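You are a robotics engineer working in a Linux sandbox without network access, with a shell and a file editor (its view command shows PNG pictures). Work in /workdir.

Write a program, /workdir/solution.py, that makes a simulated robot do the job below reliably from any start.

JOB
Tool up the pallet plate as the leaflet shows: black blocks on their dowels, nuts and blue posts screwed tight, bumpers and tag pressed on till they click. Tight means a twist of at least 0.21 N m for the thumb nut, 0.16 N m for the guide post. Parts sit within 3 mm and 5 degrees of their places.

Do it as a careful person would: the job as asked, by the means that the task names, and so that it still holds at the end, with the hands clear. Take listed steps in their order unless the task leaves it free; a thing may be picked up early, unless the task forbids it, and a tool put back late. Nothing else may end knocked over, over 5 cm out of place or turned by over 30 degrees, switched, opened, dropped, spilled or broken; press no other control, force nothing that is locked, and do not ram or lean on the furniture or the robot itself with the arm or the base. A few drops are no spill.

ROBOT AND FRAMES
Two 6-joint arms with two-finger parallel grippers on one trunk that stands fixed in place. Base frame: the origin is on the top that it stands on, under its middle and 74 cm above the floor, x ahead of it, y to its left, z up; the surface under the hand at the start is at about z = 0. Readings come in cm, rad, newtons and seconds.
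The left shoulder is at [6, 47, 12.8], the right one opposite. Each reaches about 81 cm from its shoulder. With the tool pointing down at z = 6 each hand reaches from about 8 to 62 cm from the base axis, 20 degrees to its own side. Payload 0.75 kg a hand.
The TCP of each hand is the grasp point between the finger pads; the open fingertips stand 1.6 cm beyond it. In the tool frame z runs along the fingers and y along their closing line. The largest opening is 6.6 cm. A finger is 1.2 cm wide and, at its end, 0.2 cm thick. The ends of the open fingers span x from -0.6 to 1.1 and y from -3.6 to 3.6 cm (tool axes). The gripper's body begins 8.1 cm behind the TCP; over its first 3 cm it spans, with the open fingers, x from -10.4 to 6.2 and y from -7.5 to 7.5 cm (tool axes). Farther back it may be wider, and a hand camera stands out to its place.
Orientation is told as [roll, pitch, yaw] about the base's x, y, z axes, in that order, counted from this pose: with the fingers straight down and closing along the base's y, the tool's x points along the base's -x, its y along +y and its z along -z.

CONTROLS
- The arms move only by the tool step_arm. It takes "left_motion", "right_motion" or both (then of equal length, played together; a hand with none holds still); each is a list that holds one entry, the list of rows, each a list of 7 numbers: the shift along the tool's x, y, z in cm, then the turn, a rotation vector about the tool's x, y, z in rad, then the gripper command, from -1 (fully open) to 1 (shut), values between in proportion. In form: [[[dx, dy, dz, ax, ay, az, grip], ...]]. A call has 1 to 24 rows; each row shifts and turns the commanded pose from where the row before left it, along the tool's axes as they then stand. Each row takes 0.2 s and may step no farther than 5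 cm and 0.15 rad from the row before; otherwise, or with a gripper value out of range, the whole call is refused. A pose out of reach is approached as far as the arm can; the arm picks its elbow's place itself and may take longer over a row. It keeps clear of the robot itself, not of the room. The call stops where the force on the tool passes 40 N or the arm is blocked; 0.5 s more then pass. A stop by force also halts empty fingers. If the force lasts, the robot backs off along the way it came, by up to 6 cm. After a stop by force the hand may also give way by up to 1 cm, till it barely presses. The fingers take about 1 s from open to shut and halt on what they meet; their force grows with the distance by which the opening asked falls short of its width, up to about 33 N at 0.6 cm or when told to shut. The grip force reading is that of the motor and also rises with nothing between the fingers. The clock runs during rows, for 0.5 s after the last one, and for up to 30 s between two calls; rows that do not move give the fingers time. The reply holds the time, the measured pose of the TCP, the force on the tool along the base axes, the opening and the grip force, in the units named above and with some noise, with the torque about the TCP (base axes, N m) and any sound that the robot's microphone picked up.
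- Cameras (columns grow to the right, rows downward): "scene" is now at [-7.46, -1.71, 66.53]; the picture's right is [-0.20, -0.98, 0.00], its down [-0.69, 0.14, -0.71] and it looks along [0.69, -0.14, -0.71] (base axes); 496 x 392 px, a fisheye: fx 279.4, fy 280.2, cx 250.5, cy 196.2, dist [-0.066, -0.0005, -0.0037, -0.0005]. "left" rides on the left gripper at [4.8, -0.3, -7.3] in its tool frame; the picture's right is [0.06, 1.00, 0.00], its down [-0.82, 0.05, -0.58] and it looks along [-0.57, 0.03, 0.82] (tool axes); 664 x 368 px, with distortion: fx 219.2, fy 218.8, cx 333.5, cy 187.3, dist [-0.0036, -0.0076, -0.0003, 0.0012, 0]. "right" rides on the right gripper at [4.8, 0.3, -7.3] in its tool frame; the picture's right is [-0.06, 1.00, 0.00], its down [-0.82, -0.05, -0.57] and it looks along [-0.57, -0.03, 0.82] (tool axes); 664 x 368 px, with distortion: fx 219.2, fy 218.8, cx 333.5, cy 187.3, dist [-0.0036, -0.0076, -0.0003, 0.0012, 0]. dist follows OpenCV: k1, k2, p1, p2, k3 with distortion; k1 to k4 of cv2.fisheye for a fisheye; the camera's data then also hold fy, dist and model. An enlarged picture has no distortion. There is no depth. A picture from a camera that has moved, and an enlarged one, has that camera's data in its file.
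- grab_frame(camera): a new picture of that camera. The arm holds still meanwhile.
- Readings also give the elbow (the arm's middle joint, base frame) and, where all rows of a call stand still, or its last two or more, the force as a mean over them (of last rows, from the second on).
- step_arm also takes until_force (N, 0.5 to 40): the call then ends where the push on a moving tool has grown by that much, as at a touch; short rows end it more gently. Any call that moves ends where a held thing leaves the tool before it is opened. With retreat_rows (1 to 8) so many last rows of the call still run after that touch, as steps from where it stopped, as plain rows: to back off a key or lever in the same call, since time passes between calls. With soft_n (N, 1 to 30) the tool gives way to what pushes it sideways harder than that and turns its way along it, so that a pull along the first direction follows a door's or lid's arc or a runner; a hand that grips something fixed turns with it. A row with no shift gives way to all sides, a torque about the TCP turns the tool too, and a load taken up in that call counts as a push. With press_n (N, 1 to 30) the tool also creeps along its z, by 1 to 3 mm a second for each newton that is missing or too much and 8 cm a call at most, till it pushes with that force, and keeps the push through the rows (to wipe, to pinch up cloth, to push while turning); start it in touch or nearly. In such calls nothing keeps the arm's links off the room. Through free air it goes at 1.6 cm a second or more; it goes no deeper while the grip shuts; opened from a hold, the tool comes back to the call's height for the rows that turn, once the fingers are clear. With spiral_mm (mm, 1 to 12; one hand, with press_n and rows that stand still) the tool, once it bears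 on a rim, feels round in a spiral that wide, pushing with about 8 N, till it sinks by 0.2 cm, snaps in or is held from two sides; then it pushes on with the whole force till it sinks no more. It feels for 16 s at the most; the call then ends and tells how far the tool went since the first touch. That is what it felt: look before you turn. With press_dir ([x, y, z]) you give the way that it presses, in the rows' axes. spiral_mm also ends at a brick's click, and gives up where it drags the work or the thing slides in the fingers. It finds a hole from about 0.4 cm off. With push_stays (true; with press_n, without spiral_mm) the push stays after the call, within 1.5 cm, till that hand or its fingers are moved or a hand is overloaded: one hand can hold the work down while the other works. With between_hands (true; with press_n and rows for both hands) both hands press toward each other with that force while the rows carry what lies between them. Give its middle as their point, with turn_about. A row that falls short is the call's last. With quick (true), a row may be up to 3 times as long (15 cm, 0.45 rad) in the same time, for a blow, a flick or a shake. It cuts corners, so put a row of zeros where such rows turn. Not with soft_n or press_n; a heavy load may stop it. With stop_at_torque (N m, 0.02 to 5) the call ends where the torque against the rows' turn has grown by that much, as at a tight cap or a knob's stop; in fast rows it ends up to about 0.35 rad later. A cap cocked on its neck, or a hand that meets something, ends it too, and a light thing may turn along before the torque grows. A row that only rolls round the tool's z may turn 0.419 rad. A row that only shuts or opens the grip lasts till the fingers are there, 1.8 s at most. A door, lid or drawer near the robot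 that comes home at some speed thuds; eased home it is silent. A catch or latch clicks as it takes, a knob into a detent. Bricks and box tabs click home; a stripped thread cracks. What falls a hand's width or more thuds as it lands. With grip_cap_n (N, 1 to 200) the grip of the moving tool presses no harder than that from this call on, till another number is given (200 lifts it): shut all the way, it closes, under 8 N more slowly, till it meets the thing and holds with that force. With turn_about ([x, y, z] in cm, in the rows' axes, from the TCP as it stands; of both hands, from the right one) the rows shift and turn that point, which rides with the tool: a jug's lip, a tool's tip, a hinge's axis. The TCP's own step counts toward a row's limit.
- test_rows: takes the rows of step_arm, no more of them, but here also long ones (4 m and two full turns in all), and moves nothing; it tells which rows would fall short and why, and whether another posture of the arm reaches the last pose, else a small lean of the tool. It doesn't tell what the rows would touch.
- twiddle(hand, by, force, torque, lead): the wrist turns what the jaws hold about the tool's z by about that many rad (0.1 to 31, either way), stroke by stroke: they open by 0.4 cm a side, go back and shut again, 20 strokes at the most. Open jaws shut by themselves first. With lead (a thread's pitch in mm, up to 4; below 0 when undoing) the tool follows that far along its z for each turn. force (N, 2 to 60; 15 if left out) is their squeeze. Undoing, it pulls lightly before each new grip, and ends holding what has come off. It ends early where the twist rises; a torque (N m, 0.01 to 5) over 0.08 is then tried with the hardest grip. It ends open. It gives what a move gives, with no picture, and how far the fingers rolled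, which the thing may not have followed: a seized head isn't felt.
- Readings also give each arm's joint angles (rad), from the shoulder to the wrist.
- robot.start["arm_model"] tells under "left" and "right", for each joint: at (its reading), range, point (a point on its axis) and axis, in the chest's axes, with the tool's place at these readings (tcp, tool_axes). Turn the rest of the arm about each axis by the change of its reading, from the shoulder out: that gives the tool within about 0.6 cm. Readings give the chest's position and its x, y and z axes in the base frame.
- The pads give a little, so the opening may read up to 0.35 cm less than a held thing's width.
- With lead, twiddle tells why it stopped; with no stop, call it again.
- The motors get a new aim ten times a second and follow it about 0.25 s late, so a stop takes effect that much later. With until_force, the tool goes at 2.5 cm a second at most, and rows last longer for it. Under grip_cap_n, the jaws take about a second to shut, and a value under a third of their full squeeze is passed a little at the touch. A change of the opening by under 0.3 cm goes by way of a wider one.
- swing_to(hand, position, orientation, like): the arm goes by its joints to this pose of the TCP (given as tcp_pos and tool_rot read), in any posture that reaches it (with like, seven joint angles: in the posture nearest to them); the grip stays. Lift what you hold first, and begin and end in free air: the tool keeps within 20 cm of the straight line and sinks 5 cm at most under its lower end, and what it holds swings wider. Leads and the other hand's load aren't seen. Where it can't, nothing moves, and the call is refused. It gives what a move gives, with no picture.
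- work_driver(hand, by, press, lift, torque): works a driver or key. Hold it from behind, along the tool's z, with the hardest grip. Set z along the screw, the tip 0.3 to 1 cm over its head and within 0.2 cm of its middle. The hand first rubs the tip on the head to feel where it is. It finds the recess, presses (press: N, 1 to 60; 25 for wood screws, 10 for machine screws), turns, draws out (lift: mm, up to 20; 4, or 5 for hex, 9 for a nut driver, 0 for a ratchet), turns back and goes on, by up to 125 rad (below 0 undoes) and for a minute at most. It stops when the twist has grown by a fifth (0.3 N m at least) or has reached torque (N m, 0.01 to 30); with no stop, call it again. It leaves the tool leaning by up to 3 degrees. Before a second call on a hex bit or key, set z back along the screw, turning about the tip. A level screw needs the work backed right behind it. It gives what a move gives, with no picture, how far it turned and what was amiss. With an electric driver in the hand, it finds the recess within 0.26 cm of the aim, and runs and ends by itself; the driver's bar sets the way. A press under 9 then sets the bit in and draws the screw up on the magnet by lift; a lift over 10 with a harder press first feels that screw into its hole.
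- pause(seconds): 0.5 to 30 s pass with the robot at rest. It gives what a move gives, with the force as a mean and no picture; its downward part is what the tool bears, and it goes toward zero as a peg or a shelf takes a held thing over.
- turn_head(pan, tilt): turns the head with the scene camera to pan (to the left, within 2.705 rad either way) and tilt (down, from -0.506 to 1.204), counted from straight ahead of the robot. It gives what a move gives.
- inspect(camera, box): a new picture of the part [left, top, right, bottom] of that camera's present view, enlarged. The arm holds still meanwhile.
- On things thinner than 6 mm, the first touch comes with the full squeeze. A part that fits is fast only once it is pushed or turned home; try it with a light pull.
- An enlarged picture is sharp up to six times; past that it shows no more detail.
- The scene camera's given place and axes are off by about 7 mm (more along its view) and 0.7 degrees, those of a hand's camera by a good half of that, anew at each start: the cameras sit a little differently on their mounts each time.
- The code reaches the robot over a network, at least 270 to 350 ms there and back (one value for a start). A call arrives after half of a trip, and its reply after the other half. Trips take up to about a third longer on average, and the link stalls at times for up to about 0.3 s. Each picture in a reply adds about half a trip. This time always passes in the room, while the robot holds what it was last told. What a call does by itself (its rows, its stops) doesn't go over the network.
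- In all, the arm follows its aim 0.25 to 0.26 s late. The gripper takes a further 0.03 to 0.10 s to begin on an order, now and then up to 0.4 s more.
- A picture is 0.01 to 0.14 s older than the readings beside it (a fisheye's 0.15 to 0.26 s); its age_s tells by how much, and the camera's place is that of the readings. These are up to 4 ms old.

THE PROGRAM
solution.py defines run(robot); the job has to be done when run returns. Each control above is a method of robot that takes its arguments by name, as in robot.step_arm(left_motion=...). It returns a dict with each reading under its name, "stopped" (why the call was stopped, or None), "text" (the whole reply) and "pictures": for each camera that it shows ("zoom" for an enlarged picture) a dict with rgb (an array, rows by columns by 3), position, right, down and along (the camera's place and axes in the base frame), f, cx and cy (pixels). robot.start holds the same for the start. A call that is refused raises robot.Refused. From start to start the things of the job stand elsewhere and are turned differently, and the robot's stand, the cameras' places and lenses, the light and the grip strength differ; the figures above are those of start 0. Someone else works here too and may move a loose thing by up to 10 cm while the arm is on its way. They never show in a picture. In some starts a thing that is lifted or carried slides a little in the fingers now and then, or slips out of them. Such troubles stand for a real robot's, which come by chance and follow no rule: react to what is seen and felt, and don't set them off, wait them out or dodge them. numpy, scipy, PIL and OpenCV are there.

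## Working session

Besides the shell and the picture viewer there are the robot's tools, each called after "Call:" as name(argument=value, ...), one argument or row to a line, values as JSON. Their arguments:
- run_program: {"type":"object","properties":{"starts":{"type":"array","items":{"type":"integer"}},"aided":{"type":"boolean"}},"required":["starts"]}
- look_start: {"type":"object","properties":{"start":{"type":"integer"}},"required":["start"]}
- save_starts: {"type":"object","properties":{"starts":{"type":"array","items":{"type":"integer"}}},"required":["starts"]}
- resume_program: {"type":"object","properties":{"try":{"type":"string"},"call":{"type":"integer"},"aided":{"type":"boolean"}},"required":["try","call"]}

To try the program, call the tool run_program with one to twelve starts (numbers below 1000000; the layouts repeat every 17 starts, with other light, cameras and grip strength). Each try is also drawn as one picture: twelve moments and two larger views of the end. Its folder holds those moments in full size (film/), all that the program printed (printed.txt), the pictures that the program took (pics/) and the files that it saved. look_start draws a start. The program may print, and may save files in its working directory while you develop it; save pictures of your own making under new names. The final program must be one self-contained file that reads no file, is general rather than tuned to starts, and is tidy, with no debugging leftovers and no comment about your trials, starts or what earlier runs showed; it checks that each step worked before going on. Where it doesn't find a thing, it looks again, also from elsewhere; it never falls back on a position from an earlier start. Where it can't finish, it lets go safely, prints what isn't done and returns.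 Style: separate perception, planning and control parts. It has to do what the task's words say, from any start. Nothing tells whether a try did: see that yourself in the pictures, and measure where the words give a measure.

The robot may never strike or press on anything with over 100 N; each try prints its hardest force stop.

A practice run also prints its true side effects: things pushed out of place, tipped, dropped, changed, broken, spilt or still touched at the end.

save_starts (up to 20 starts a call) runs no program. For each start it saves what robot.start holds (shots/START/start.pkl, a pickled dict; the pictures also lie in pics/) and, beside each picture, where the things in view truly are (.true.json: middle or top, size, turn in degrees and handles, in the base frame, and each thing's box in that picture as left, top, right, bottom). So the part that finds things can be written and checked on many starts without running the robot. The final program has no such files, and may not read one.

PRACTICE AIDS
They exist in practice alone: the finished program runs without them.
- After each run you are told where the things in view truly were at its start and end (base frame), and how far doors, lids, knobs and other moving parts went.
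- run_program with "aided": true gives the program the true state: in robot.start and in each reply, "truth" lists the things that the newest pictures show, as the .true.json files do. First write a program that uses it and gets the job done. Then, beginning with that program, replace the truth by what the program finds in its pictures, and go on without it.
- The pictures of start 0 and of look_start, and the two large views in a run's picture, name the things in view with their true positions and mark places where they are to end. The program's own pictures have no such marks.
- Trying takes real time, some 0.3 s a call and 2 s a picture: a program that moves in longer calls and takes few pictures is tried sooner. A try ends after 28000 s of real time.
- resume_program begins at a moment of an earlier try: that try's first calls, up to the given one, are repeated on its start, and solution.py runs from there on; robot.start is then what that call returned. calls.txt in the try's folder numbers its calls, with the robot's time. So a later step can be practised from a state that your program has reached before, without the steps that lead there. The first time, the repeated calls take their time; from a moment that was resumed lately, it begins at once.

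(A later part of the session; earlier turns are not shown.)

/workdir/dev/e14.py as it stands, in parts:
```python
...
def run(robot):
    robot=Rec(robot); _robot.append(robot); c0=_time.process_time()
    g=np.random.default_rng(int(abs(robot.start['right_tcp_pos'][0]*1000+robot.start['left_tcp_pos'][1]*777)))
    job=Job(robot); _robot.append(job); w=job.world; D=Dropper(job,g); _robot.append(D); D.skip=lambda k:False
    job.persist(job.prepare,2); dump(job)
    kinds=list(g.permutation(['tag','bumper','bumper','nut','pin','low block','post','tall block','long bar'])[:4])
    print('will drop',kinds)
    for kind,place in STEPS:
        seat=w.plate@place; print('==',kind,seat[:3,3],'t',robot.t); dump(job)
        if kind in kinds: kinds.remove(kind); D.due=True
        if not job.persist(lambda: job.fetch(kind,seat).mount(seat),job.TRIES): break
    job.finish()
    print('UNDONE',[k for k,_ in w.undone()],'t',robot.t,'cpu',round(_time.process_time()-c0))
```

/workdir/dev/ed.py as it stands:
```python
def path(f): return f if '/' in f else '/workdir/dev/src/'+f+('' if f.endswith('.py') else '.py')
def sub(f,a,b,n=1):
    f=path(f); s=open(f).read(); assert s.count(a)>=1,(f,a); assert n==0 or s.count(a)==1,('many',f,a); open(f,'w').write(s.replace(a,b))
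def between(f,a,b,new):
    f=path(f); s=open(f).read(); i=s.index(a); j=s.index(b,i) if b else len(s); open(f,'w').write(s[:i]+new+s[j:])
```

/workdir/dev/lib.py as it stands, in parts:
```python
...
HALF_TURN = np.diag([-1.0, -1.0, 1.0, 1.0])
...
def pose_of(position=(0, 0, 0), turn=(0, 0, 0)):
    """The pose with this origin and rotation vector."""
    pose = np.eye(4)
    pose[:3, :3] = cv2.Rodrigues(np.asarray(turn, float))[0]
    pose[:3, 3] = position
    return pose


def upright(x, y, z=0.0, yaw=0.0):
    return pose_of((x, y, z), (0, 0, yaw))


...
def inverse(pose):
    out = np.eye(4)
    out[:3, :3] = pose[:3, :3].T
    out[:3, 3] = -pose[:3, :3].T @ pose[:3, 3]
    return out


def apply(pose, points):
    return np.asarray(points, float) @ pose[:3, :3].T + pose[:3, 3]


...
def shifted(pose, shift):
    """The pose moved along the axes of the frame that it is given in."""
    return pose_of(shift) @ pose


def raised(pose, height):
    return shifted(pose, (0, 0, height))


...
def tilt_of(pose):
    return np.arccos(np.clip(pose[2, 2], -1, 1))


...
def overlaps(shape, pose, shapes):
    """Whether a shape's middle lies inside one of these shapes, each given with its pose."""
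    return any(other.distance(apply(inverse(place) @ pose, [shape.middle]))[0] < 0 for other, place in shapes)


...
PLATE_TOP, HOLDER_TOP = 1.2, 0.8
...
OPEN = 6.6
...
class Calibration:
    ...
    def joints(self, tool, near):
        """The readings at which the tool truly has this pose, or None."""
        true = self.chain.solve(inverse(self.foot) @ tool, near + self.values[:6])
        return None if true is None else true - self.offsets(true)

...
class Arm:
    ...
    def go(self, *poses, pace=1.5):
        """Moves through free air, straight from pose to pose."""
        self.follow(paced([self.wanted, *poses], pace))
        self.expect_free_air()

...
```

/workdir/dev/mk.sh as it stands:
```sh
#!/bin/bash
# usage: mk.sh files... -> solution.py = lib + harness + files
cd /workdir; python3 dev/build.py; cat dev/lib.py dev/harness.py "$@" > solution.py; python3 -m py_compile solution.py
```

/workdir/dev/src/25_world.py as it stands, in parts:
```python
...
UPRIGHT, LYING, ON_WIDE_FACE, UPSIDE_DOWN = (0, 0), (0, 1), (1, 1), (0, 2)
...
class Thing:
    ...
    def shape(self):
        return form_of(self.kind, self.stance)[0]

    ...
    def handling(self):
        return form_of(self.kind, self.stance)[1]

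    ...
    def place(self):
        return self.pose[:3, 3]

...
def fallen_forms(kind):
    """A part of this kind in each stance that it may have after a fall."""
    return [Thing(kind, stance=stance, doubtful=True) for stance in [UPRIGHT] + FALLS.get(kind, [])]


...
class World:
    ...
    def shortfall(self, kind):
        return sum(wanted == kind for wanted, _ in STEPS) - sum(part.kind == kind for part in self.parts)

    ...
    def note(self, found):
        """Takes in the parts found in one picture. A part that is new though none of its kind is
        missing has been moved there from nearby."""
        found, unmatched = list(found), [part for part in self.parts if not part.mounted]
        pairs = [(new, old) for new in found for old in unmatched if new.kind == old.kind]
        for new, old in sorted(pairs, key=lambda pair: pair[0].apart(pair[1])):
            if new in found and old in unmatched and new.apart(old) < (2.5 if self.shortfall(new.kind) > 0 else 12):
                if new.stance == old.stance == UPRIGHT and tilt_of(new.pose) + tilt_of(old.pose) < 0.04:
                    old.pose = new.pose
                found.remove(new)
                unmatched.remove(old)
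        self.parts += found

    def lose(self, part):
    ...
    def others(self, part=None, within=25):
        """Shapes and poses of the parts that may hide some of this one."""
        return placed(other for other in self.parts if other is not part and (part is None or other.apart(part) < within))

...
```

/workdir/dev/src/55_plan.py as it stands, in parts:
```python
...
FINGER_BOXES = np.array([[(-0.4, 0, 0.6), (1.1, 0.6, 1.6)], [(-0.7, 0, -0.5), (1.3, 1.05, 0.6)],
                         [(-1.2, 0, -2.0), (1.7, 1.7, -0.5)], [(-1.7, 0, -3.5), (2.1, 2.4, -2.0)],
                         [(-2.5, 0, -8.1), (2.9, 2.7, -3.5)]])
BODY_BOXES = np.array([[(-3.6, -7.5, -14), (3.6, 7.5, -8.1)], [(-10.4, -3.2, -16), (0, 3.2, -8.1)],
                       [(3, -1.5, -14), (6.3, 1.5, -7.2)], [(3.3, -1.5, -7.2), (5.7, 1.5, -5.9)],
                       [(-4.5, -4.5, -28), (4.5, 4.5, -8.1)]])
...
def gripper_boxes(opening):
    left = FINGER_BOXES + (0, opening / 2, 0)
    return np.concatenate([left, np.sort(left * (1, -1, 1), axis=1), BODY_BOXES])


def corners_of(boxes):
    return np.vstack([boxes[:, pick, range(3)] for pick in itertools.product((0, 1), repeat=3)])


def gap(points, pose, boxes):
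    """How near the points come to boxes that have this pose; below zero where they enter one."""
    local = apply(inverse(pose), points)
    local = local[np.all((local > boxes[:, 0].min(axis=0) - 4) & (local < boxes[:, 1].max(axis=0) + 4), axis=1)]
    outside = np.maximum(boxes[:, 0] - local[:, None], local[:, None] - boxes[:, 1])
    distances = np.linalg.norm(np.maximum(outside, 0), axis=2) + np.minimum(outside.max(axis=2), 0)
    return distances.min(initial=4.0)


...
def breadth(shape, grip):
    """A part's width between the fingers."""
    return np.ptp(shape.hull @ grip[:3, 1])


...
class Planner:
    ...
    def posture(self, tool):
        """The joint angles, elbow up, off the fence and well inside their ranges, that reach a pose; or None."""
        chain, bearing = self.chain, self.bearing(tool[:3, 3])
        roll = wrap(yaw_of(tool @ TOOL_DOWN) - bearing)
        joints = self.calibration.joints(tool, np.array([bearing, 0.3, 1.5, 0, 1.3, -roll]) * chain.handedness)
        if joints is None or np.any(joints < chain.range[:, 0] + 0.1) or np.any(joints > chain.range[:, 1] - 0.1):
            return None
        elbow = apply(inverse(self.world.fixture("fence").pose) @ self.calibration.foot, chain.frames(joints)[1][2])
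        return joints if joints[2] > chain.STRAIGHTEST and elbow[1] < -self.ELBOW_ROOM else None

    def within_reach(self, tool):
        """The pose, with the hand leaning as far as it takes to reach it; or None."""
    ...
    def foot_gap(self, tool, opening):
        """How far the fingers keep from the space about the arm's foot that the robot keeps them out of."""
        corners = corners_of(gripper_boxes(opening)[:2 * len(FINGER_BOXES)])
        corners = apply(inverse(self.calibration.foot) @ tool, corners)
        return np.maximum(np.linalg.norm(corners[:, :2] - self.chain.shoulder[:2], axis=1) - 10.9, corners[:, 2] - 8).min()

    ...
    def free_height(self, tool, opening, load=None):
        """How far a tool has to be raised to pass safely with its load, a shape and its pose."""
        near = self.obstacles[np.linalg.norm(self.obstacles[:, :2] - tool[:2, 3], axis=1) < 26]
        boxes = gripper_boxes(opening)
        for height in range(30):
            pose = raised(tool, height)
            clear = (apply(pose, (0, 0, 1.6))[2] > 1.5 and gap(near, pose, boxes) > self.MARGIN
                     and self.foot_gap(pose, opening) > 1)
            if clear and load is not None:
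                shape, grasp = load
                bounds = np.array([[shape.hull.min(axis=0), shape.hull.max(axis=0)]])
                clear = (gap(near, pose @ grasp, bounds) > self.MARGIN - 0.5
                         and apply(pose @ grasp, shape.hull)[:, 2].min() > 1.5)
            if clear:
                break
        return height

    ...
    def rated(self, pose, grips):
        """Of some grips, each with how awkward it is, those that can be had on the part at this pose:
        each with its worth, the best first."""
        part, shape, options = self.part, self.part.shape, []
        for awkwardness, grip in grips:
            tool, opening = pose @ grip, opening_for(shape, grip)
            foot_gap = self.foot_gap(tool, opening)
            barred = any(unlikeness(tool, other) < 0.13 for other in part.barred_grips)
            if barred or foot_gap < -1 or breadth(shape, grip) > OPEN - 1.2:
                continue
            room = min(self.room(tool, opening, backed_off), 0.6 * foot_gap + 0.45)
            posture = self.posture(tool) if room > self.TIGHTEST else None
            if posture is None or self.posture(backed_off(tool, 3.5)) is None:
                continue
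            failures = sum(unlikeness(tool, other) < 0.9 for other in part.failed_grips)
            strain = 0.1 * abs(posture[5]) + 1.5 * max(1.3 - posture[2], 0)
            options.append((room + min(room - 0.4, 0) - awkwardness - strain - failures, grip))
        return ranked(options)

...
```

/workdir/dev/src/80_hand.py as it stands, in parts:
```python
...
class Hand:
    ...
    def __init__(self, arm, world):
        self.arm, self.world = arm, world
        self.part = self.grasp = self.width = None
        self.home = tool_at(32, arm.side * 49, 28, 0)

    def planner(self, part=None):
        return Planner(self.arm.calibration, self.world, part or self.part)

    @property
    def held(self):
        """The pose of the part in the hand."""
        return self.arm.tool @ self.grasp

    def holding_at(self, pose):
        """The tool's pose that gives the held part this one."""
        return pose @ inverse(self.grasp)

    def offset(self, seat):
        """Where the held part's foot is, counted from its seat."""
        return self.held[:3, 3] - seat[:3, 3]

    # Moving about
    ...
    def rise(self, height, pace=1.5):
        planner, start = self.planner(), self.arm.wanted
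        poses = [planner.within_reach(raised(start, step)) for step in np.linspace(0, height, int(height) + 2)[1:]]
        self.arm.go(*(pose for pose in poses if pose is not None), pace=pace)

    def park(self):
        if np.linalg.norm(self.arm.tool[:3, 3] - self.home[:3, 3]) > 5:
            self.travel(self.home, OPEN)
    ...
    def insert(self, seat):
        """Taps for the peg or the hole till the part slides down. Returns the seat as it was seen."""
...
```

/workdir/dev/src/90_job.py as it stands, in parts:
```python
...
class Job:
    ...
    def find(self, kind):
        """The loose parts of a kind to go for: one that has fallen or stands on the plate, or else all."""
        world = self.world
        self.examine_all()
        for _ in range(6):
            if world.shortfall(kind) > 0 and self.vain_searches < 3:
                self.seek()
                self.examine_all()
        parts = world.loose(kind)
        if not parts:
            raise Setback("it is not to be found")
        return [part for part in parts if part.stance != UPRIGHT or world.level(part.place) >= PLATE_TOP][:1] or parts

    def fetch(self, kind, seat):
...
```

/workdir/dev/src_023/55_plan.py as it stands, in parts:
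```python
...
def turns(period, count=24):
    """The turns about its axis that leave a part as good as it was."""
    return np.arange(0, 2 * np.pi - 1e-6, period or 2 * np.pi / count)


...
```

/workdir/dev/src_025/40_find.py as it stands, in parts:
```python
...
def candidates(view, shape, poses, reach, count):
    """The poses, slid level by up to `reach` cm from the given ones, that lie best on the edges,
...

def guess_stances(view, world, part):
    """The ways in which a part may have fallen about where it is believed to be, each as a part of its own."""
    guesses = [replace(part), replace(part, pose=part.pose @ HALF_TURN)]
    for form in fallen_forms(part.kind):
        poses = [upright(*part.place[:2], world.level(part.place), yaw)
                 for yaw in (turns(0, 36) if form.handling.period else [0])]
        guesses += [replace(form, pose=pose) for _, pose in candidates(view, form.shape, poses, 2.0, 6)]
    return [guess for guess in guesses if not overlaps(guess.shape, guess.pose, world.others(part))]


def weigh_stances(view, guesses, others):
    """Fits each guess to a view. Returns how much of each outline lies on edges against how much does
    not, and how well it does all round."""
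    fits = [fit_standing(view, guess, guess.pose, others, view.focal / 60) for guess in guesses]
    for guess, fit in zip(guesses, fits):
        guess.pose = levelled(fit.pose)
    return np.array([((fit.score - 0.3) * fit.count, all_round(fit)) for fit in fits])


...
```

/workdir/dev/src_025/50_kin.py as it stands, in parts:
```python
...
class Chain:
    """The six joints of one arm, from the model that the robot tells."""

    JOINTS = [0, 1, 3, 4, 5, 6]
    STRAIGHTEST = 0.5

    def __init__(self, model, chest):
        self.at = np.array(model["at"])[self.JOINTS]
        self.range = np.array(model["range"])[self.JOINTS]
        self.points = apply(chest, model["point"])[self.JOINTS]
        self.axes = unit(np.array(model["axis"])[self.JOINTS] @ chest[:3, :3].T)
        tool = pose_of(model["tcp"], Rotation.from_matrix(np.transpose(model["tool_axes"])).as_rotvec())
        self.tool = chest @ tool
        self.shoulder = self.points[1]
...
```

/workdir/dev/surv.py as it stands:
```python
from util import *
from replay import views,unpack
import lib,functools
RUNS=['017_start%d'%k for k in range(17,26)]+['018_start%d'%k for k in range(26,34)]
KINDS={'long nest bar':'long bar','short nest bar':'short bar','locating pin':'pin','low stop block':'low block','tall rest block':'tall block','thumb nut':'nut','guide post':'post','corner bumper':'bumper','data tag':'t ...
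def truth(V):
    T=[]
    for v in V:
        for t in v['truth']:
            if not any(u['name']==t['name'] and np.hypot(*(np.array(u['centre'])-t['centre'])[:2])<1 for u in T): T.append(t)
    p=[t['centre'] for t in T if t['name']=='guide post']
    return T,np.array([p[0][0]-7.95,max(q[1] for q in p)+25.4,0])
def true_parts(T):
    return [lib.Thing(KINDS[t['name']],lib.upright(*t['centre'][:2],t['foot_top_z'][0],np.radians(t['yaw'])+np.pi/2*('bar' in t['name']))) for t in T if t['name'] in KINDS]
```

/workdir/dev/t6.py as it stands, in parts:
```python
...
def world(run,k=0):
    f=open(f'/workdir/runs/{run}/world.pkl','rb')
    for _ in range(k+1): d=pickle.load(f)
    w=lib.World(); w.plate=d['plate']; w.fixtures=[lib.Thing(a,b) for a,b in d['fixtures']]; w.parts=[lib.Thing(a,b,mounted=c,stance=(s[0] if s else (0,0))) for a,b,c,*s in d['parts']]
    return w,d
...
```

View /workdir/view/a.png

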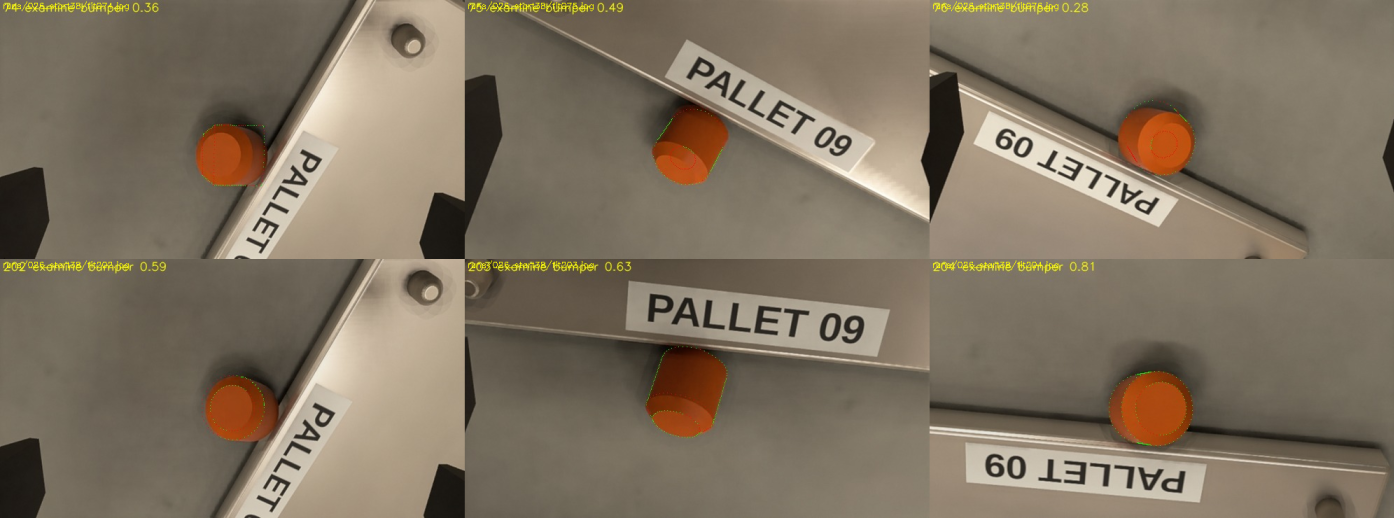

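```bash
cd /workdir; cat > /tmp/e4.py <<'EOF'
import sys; sys.path.insert(0,'dev')
from ed import *
P='55_plan.py'; J='90_job.py'; F='40_find.py'; W='25_world.py'; H='80_hand.py'; K='50_kin.py'
sub(K,"    STRAIGHTEST = 0.5\n","    STRAIGHTEST = 0.5\n")
sub(P,'''        """The joint angles, elbow up, off the fence and well inside their ranges, that reach a pose; or None."""''',
'''        """The joint angles that reach a pose well inside their ranges, with elbow and wrist bent and
        the elbow off the fence; or None."""''')
sub(P,"return joints if joints[2] > chain.STRAIGHTEST and elbow[1]","return joints if min(joints[2], joints[4]) > chain.STRAIGHTEST and elbow[1]")
sub(P,'''        corners = corners_of(gripper_boxes(opening)[:2 * len(FINGER_BOXES)])
        corners = apply(inverse(self.calibration.foot) @ tool, corners)
''','''        corners = apply(inverse(self.calibration.foot) @ tool, finger_corners(opening))
''')
sub(P,'''def gap(points''','''def finger_corners(opening):
    return corners_of(gripper_boxes(opening)[:-len(BODY_BOXES)])


def gap(points''')
sub(P,'''            clear = (apply(pose, (0, 0, 1.6))[2] > 1.5 and gap(near, pose, boxes) > self.MARGIN
''','''            clear = (apply(pose, corners_of(boxes))[:, 2].min() > 1.5 and gap(near, pose, boxes) > self.MARGIN
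''')
sub(P,'''        part, shape, options = self.part, self.part.shape, []
        for awkwardness''','''        part, shape, options = self.part, self.part.shape, []
        ground = apply(pose, shape.hull)[:, 2].min()
        for awkwardness''')
sub(P,'''            if barred or foot_gap < -1 or breadth(shape, grip) > OPEN - 1.2:
''','''            too_deep = apply(tool, finger_corners(opening))[:, 2].min() < ground - 0.25
            if barred or too_deep or foot_gap < -1 or breadth(shape, grip) > OPEN - 1.2:
''')
between(F,'def guess_stances','def weigh_stances','''def guess_stances(view, world, part):
    """The ways in which a part may have fallen about where it is believed to be, flat or leaning on
    something, each as a part of its own."""
    guesses, level = [replace(part), replace(part, pose=part.pose @ HALF_TURN)], world.level(part.place)
    for form, leans in itertools.product(fallen_forms(part.kind), ([0], [-0.45, 0.45])):
        yaws = turns(0, 36) if form.handling.period else turns(0, 12)[:6 if leans[0] else 1]
        poses = [upright(0, 0, 0, yaw) @ pose_of(turn=(0, lean, 0)) for yaw in yaws for lean in leans]
        poses = [shifted(pose, (*part.place[:2], level - apply(pose, form.shape.hull)[:, 2].min())) for pose in poses]
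        guesses += [replace(form, pose=pose) for _, pose in candidates(view, form.shape, poses, 2.0, 5)]
    return [guess for guess in guesses if not overlaps(guess.shape, guess.pose, world.others(part))]


''')
sub(W,'''        self.parts += found
''','''        for new in found:
            self.parts.append(replace(new, doubtful=new.doubtful or self.shortfall(new.kind) <= 0))
''')
sub(W,'''missing has been moved there from nearby."""''','''missing has been moved there from nearby, or else is doubtful."""''')
sub(H,'''        planner, start = self.planner(), self.arm.wanted
        poses = [planner.within_reach(raised(start, step)) for step in np.linspace(0, height, int(height) + 2)[1:]]
        self.arm.go(*(pose for pose in poses if pose is not None), pace=pace)
''','''        planner, start = self.planner(), self.arm.wanted
        poses = [raised(start, step) for step in np.linspace(0, height, int(height) + 2)[1:]]
        if self.arm.goal[4] > Chain.STRAIGHTEST:
            poses = [pose for pose in map(planner.within_reach, poses) if pose is not None]
        self.arm.go(*poses, pace=pace)
''')
sub(J,'''        return [part for part in parts if part.stance != UPRIGHT or world.level(part.place) >= PLATE_TOP][:1] or parts
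''','''        return [part for part in parts if part.has_fallen or world.level(part.place) >= PLATE_TOP][:1] or parts
''')
sub(W,'''    @property
    def was_real(self):''','''    @property
    def has_fallen(self):
        return self.stance != UPRIGHT or tilt_of(self.pose) > 0.04

    @property
    def was_real(self):''')
sub(W,"if new.stance == old.stance == UPRIGHT and tilt_of(new.pose) + tilt_of(old.pose) < 0.04:","if not (new.has_fallen or old.has_fallen):")
EOF
python3 /tmp/e4.py; dev/mk.sh; grep -n "STRAIGHTEST" dev/src/*.py; cat dev/tfall.py; cat dev/replay.py
```

```text
dev/src/50_kin.py:11:    STRAIGHTEST = 0.5
dev/src/55_plan.py:117:        return joints if min(joints[2], joints[4]) > chain.STRAIGHTEST and elbow[1] < -self.ELBOW_ROOM else None
dev/src/80_hand.py:57:        if self.arm.goal[4] > Chain.STRAIGHTEST:
from replay import *
import lib,ast,time
from surv import KINDS
from t6 import world
lib.print=lambda *a,**k:None
def events():
    for s in (4,5,6,7,9,11,15,16):
        V=views(f'022_start{s}'); D=[l for l in open(f'/workdir/runs/022_start{s}/log.txt') if l.startswith('DROP')]; E=[]
        for v in V:
            if v['name'].startswith('drop head'): E.append(dict(s=s,i=len(E),kind=v['name'][10:],t=ast.literal_eval(D[len(E)].split('->')[1].strip()),head=[v],close=[],wide=[],near=[]))
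            elif v['name'].startswith('drop'): E[-1][v['name'].split()[1]].append(v)
        for e in E:
            if e['t']: yield e
def stance_of(e):
    tilt,(lo,hi)=e['t'][1],e['t'][3]
    if tilt<45: return (0,0)
    if tilt>135: return (0,2)
    if 'block' in e['kind']: return (1,1) if hi-lo<(3.7 if 'low' in e['kind'] else 5) else (0,1)
    return (0,1)
def bare(e):
    w,_=world(f"022_start{e['s']}",0); w.parts=[]; return w
if __name__=='__main__':
    g=np.random.default_rng(0); ims=[]
    for e in events():
        if not e['near'] or (sys.argv[1:] and e['kind'] not in sys.argv[1:]): continue
        w=bare(e); c=np.array(e['t'][0]); V=[unpack(v) for v in e['near']]; t0=time.process_time()
        part=lib.Thing(e['kind'],lib.upright(*(c[:2]+g.normal(0,0.3,2)),w.level(c)),doubtful=True)
        G=lib.guess_stances(V[0],w,part); W=sum(lib.weigh_stances(v,G,[]) for v in V); o=np.argsort(-W[:,0]); b=G[o[0]]
        def differs(q): return q.stance!=b.stance or (b.handling.period and abs(lib.wrap(lib.yaw_of(q.pose)-lib.yaw_of(b.pose),b.handling.period))>0.3)
        r=next((k for k in o if differs(G[k])),o[-1])
        print(e['s'],e['i'],e['kind'],'true',e['t'][1],stance_of(e),'OK' if stance_of(e)==b.stance else 'WRONG %s'%(b.stance,),'sup %.0f score %.2f'%(W[o[0],0],W[o[0],1]/3),'tilt %.0f'%np.degrees(lib.tilt_of(b.pose)),'off',(lib.apply(b.pose,b.shape.middle)-c).round(1),'rival',G[r].stance,'%.0f'%W[r,0],'%.1fs'%(time.process_time()-t0))
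        f=lib.fit_standing(V[0],b,b.pose,[],V[0].focal/60)
        im=draw(V[0],b.shape,f.pose,scale=1); p=V[0].project(lib.apply(f.pose,b.shape.hull)); sz=int(np.ptp(p,axis=0).max()*1.3)
        im=cv2.resize(cv2.getRectSubPix(im,(sz,sz),tuple((p.min(0)+p.max(0))/2)),(160,160)); cv2.putText(im,'%d.%d'%(e['s'],e['i']),(2,12),0,.45,(0,255,255)); ims.append(im)
    cv2.imwrite('/workdir/view/a.png',grid(ims,10))
"""replay(run, hook): reruns that run's own solution.py on its logged replies; hook(name,view,fit,shape,guess,others) for each show()."""
import os,sys,pickle,io,contextlib,tempfile
from util import *
class Done(BaseException): pass
class Refused(Exception): pass
class Replay:
    Refused=Refused
    def __init__(s,run):
        s.f=open(f'/workdir/runs/{run}/calls.pkl','rb'); s.start=s._next()[2]
    def _next(s):
        try: c=pickle.load(s.f)
        except Exception: raise Done()
        r=c[2]
        if 'pictures' in r: r['pictures']={k:pic(r,k) for k in r['pictures']}
        return c
    def __getattr__(s,name):
        def call(**kw):
            c=s._next(); assert c[0]==name,(c[0],name)
            if 'refused' in c[2]: raise Refused(c[2]['refused'])
            return c[2]
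        return call
def replay(run,hook=None,src=None,quiet=True):
    ns={'__name__':'sol'}; import types; m=types.ModuleType('sol'); sys.modules['sol']=m; ns=m.__dict__
    exec(compile(open(src or f'/workdir/runs/{run}/solution.py').read(),'sol','exec'),ns)
    if hook: ns['show']=hook
    cwd=os.getcwd(); os.chdir(tempfile.mkdtemp())
    try:
        with contextlib.redirect_stdout(io.StringIO() if quiet else sys.stdout): ns['run'](Replay(run))
    except Done: pass
    except Exception as e: print('ended',repr(e))
    finally: os.chdir(cwd)
    return ns
def pack(name,view,pose,guess,extra=None):
    return dict(name=name,rgb=cv2.imencode('.png',view.rgb)[1],f=view.focal,centre=view.centre,pose=view.pose,blind=cv2.imencode('.png',view.blind)[1],fit=pose,guess=guess,extra=extra)
def unpack(d):
    import lib
    P=d['pose']; v=lib.View(dict(rgb=cv2.imdecode(d['rgb'],1),f=d['f'],cx=d['centre'][0],cy=d['centre'][1],right=P[:3,0],down=P[:3,1],along=P[:3,2],position=P[:3,3]))
    v.blind=cv2.imdecode(d['blind'],0); return v
def views(run):
    out=[]
    with open(f'/workdir/runs/{run}/views.pkl','rb') as f:
        while True:
            try: out.append(pickle.load(f))
            except Exception: return out
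if __name__=='__main__':
    for run in sys.argv[1:]:
        f=open(f'/workdir/runs/{run}/views.pkl','wb')
        replay(run,lambda name,view,fit,shape,guess,at=None,others=():pickle.dump(pack(name,view,fit.pose,guess),f)); f.close()
```

```bash
cd /workdir/dev; timeout 560 python3 tfall.py 2>&1 | cut -c1-150
```

```text
4 0 low block true 90 (0, 1) OK sup 383 score 0.79 tilt 0 off [-0.5  0.5 -0.2] rival (0, 0) 172 6.3s
4 2 tall block true 90 (1, 1) OK sup 291 score 0.60 tilt 0 off [-0.5  0.4 -0.1] rival (1, 1) 247 6.8s
4 3 post true 90 (0, 1) OK sup 155 score 0.72 tilt 0 off [-0.4  0.6 -0.1] rival (0, 1) 144 3.7s
4 5 pin true 90 (0, 1) OK sup 152 score 0.40 tilt 0 off [-1.   0.6 -0.2] rival (0, 1) 62 5.6s
4 6 pin true 90 (0, 1) OK sup 18 score 0.09 tilt 0 off [-1.7  0.8 -0.1] rival (0, 1) 8 4.6s
4 8 bumper true 90 (0, 1) WRONG (0, 0) sup 245 score 0.76 tilt 0 off [ 1.4  1.2 -0.1] rival (0, 1) 159 5.6s
4 11 long bar true 6 (0, 0) OK sup 338 score 0.70 tilt 5 off [-1.3  0.7 -0.1] rival (0, 0) 295 1.5s
5 0 low block true 90 (1, 1) OK sup 304 score 0.62 tilt 0 off [ 0.8 -0.9 -0.2] rival (0, 0) 29 7.4s
5 1 low block true 90 (0, 1) OK sup 423 score 0.80 tilt 0 off [ 0.8 -0.6 -0.1] rival (0, 1) 139 7.5s
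5 2 tall block true 90 (0, 1) OK sup 326 score 0.65 tilt 0 off [ 0.8 -0.8  0. ] rival (0, 1) 286 5.4s
5 3 post true 90 (0, 1) OK sup 175 score 0.71 tilt 6 off [ 0.7 -0.7 -0.3] rival (0, 1) 159 3.1s
5 4 post true 76 (0, 1) OK sup 162 score 0.59 tilt 11 off [ 0.9 -0.9 -0.4] rival (0, 1) 150 2.0s
5 5 pin true 90 (0, 1) OK sup 141 score 0.42 tilt 0 off [ 0.8 -0.5 -0.1] rival (0, 1) 56 3.6s
5 6 pin true 90 (0, 1) OK sup 162 score 0.43 tilt 0 off [ 0.8 -0.5 -0.2] rival (0, 1) 139 4.3s
5 8 short bar true 10 (0, 0) OK sup 374 score 0.82 tilt 9 off [ 0.9 -0.5 -0. ] rival (0, 0) 320 1.6s
5 9 bumper true 90 (0, 1) OK sup 171 score 0.43 tilt 3 off [ 0.5 -0.9 -0.3] rival (0, 1) 69 5.8s
5 10 long bar true 7 (0, 0) OK sup 356 score 0.79 tilt 8 off [ 0.8 -0.7  0.1] rival (0, 0) 302 2.2s
5 11 nut true 180 (0, 2) OK sup 319 score 0.63 tilt 0 off [ 0.4 -0.3 -0.3] rival (0, 0) 50 5.8s
5 12 nut true 180 (0, 2) OK sup 271 score 0.57 tilt 0 off [ 0.7 -0.4 -0.2] rival (0, 0) 81 6.1s
5 13 bumper true 90 (0, 1) OK sup 212 score 0.50 tilt 0 off [ 0.8 -0.7  0.1] rival (0, 1) 123 6.7s
6 1 low block true 90 (0, 1) OK sup 341 score 0.75 tilt 0 off [ 0.1  0.1 -0.2] rival (0, 0) 112 7.2s
6 5 pin true 90 (0, 1) OK sup 169 score 0.42 tilt 0 off [-0.   0.2 -0.1] rival (0, 1) 147 4.5s
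6 6 pin true 90 (0, 1) OK sup 131 score 0.36 tilt 0 off [ 0.   0.2 -0.1] rival (0, 1) 104 3.4s
6 11 bumper true 90 (0, 1) OK sup 201 score 0.55 tilt 0 off [ 0.1  0.  -0.1] rival (0, 1) 113 5.6s
6 12 bumper true 180 (0, 2) OK sup 250 score 0.91 tilt 0 off [-0.   0.1 -0. ] rival (0, 0) 171 3.8s
6 13 bumper true 89 (0, 1) OK sup 178 score 0.50 tilt 0 off [ 0.1  0.2 -0. ] rival (0, 1) 103 3.8s
7 1 low block true 70 (1, 1) OK sup 294 score 0.57 tilt 20 off [-1.3  0.3 -0. ] rival (0, 1) 60 6.0s
7 2 tall block true 90 (0, 1) OK sup 295 score 0.58 tilt 0 off [-1.4  0.4 -0. ] rival (0, 1) 187 5.5s
7 3 post true 90 (0, 1) OK sup 156 score 0.72 tilt 0 off [-1.1  0.1 -0.1] rival (0, 1) 112 2.2s
7 4 post true 90 (0, 1) OK sup 170 score 0.83 tilt 3 off [-1.2  0.4 -0.3] rival (0, 1) 157 2.2s
7 6 pin true 90 (0, 1) OK sup 160 score 0.42 tilt 0 off [-1.1  0.3 -0.2] rival (0, 1) 139 3.1s
7 13 bumper true 89 (0, 1) OK sup 173 score 0.45 tilt 0 off [-1.1 -0.1 -0.2] rival (0, 1) 122 5.1s
9 0 low block true 90 (0, 1) OK sup 408 score 0.74 tilt 0 off [-0.6 -0.5 -0. ] rival (0, 0) 72 6.9s
9 1 low block true 90 (1, 1) OK sup 383 score 0.75 tilt 0 off [-0.6  0.1 -0.2] rival (0, 1) 61 6.2s
9 4 post true 90 (0, 1) OK sup 159 score 0.70 tilt 0 off [-0.5 -0.4 -0.1] rival (0, 1) 145 2.5s
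9 6 pin true 90 (0, 1) OK sup 145 score 0.40 tilt 0 off [-0.1 -0.3 -0.2] rival (0, 1) 96 3.2s
9 7 tag true 180 (0, 2) OK sup 183 score 0.85 tilt 0 off [ 0.2  0.  -0.1] rival (0, 0) 114 3.4s
9 10 long bar true 7 (0, 0) OK sup 356 score 0.84 tilt 7 off [ 0.2 -0.4 -0. ] rival (0, 0) 278 1.4s
9 12 bumper true 88 (0, 1) OK sup 182 score 0.49 tilt 3 off [-0.6 -0.2 -0.2] rival (0, 1) 90 4.8s
9 13 bumper true 90 (0, 1) OK sup 207 score 0.55 tilt 0 off [-0.1  0.2 -0. ] rival (0, 1) 95 4.1s
11 0 low block true 90 (1, 1) OK sup 373 score 0.73 tilt 5 off [ 0.7  0.6 -0.1] rival (0, 0) 81 5.8s
11 2 tall block true 90 (0, 1) OK sup 255 score 0.52 tilt 0 off [ 0.7  0.6 -0.2] rival (0, 1) 105 4.7s
11 4 post true 90 (0, 1) OK sup 153 score 0.75 tilt 0 off [ 0.6  0.5 -0.2] rival (0, 1) 129 2.2s
11 5 pin true 90 (0, 1) OK sup 69 score 0.33 tilt 0 off [ 0.   0.6 -0.1] rival (0, 1) 30 3.1s
11 7 short bar true 90 (0, 1) WRONG (0, 0) sup -35 score 0.04 tilt 10 off [ 0.7  1.  -0.7] rival (0, 0) -56 1.8s
11 8 bumper true 89 (0, 1) OK sup 175 score 0.53 tilt 0 off [ 0.2  0.6 -0.3] rival (0, 1) 112 3.7s
11 9 bumper true 180 (0, 2) OK sup 188 score 0.73 tilt 0 off [ 0.2  0.4 -0.1] rival (0, 0) 115 3.7s
11 12 tag true 180 (0, 2) OK sup 169 score 0.77 tilt 0 off [ 0.2  0.5 -0.1] rival (0, 0) 91 3.4s
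11 13 nut true 90 (0, 1) OK sup 101 score 0.29 tilt 0 off [0.1 0.8 0.1] rival (0, 1) 15 4.6s
11 14 bumper true 89 (0, 1) OK sup 171 score 0.52 tilt 0 off [ 0.7  0.4 -0.2] rival (0, 1) 90 3.7s
15 2 tall block true 90 (1, 1) OK sup 324 score 0.59 tilt 0 off [-0.6 -0.4 -0.1] rival (1, 1) 190 5.0s
15 4 post true 90 (0, 1) OK sup 161 score 0.71 tilt 0 off [-0.9 -0.6 -0.2] rival (0, 1) 152 2.2s
15 6 pin true 90 (0, 1) OK sup 99 score 0.37 tilt 0 off [-0.8 -0.8 -0.1] rival (0, 1) 52 3.1s
15 10 tag true 180 (0, 2) OK sup 172 score 0.80 tilt 0 off [-0.7 -0.5 -0. ] rival (0, 0) 102 3.4s
15 12 bumper true 89 (0, 1) OK sup 197 score 0.53 tilt 0 off [-1.5 -0.5 -0.4] rival (0, 1) 86 3.8s
15 14 nut true 180 (0, 2) OK sup 256 score 0.57 tilt 0 off [-0.7 -0.5  0. ] rival (0, 0) 111 4.5s
16 2 tall block true 90 (0, 1) OK sup 273 score 0.61 tilt 0 off [-0.9 -0.1 -0.1] rival (0, 1) 191 4.8s
16 5 pin true 90 (0, 1) OK sup 148 score 0.42 tilt 8 off [-1.2 -0.1 -0.2] rival (0, 1) 118 3.0s
16 6 pin true 90 (0, 1) OK sup 138 score 0.46 tilt 0 off [-1.2 -0.1 -0.1] rival (0, 1) 108 3.0s
16 7 bumper true 90 (0, 1) OK sup 184 score 0.49 tilt 0 off [-0.9 -0.2 -0.4] rival (0, 1) 99 3.6s
16 9 short bar true 121 (0, 1) WRONG (0, 0) sup 79 score 0.08 tilt 6 off [-1.7 -0.3 -1.3] rival (0, 0) 60 1.4s
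16 13 tag true 139 (0, 2) WRONG (0, 1) sup 181 score 0.83 tilt 49 off [-1.1 -0.2 -0. ] rival (0, 2) 174 3.3s
```

```bash
cd /workdir; sed -i "s/\['tag','bumper','bumper','nut','pin','low block','post','tall block','long bar'\])\[:4\]/['tag','bumper','nut','nut','pin','pin','low block','low block','post','post','tall block','long bar'])[:4]/" dev/e14.py; grep -n permutation dev/e14.py; dev/mk.sh dev/e14.py; cat dev/sum.sh
```

```text
26:    kinds=list(g.permutation(['tag','bumper','nut','nut','pin','pin','low block','low block','post','post','tall block','long bar'])[:4])
#!/bin/bash
# usage: sum.sh RUN  -> one line per start: taps per step, setbacks
for d in /workdir/runs/$1_start*; do echo -n "${d##*_}: "; awk '/^==/{if(k)printf "%s%d ",k,n; k=substr($2,1,2); n=0; next} / tap /{n++} /^A setback/{sub("A setback: ",""); if($0!=last)printf "{%s %s} ",k,substr($0,1,70); else printf "{.} "; last=$0} /clear way/{printf "<clear> "} /seek \[./{printf "<%s> ",$2} /Traceback/{printf "CRASH "} /heard: (pop|.*thud|.*crack)/{printf "<%s> ",$NF} /^UNDONE/{printf "%s%d | %s",k,n,$0}' $d/log.txt | sed 's/<\[\]> //g'; echo; done
```

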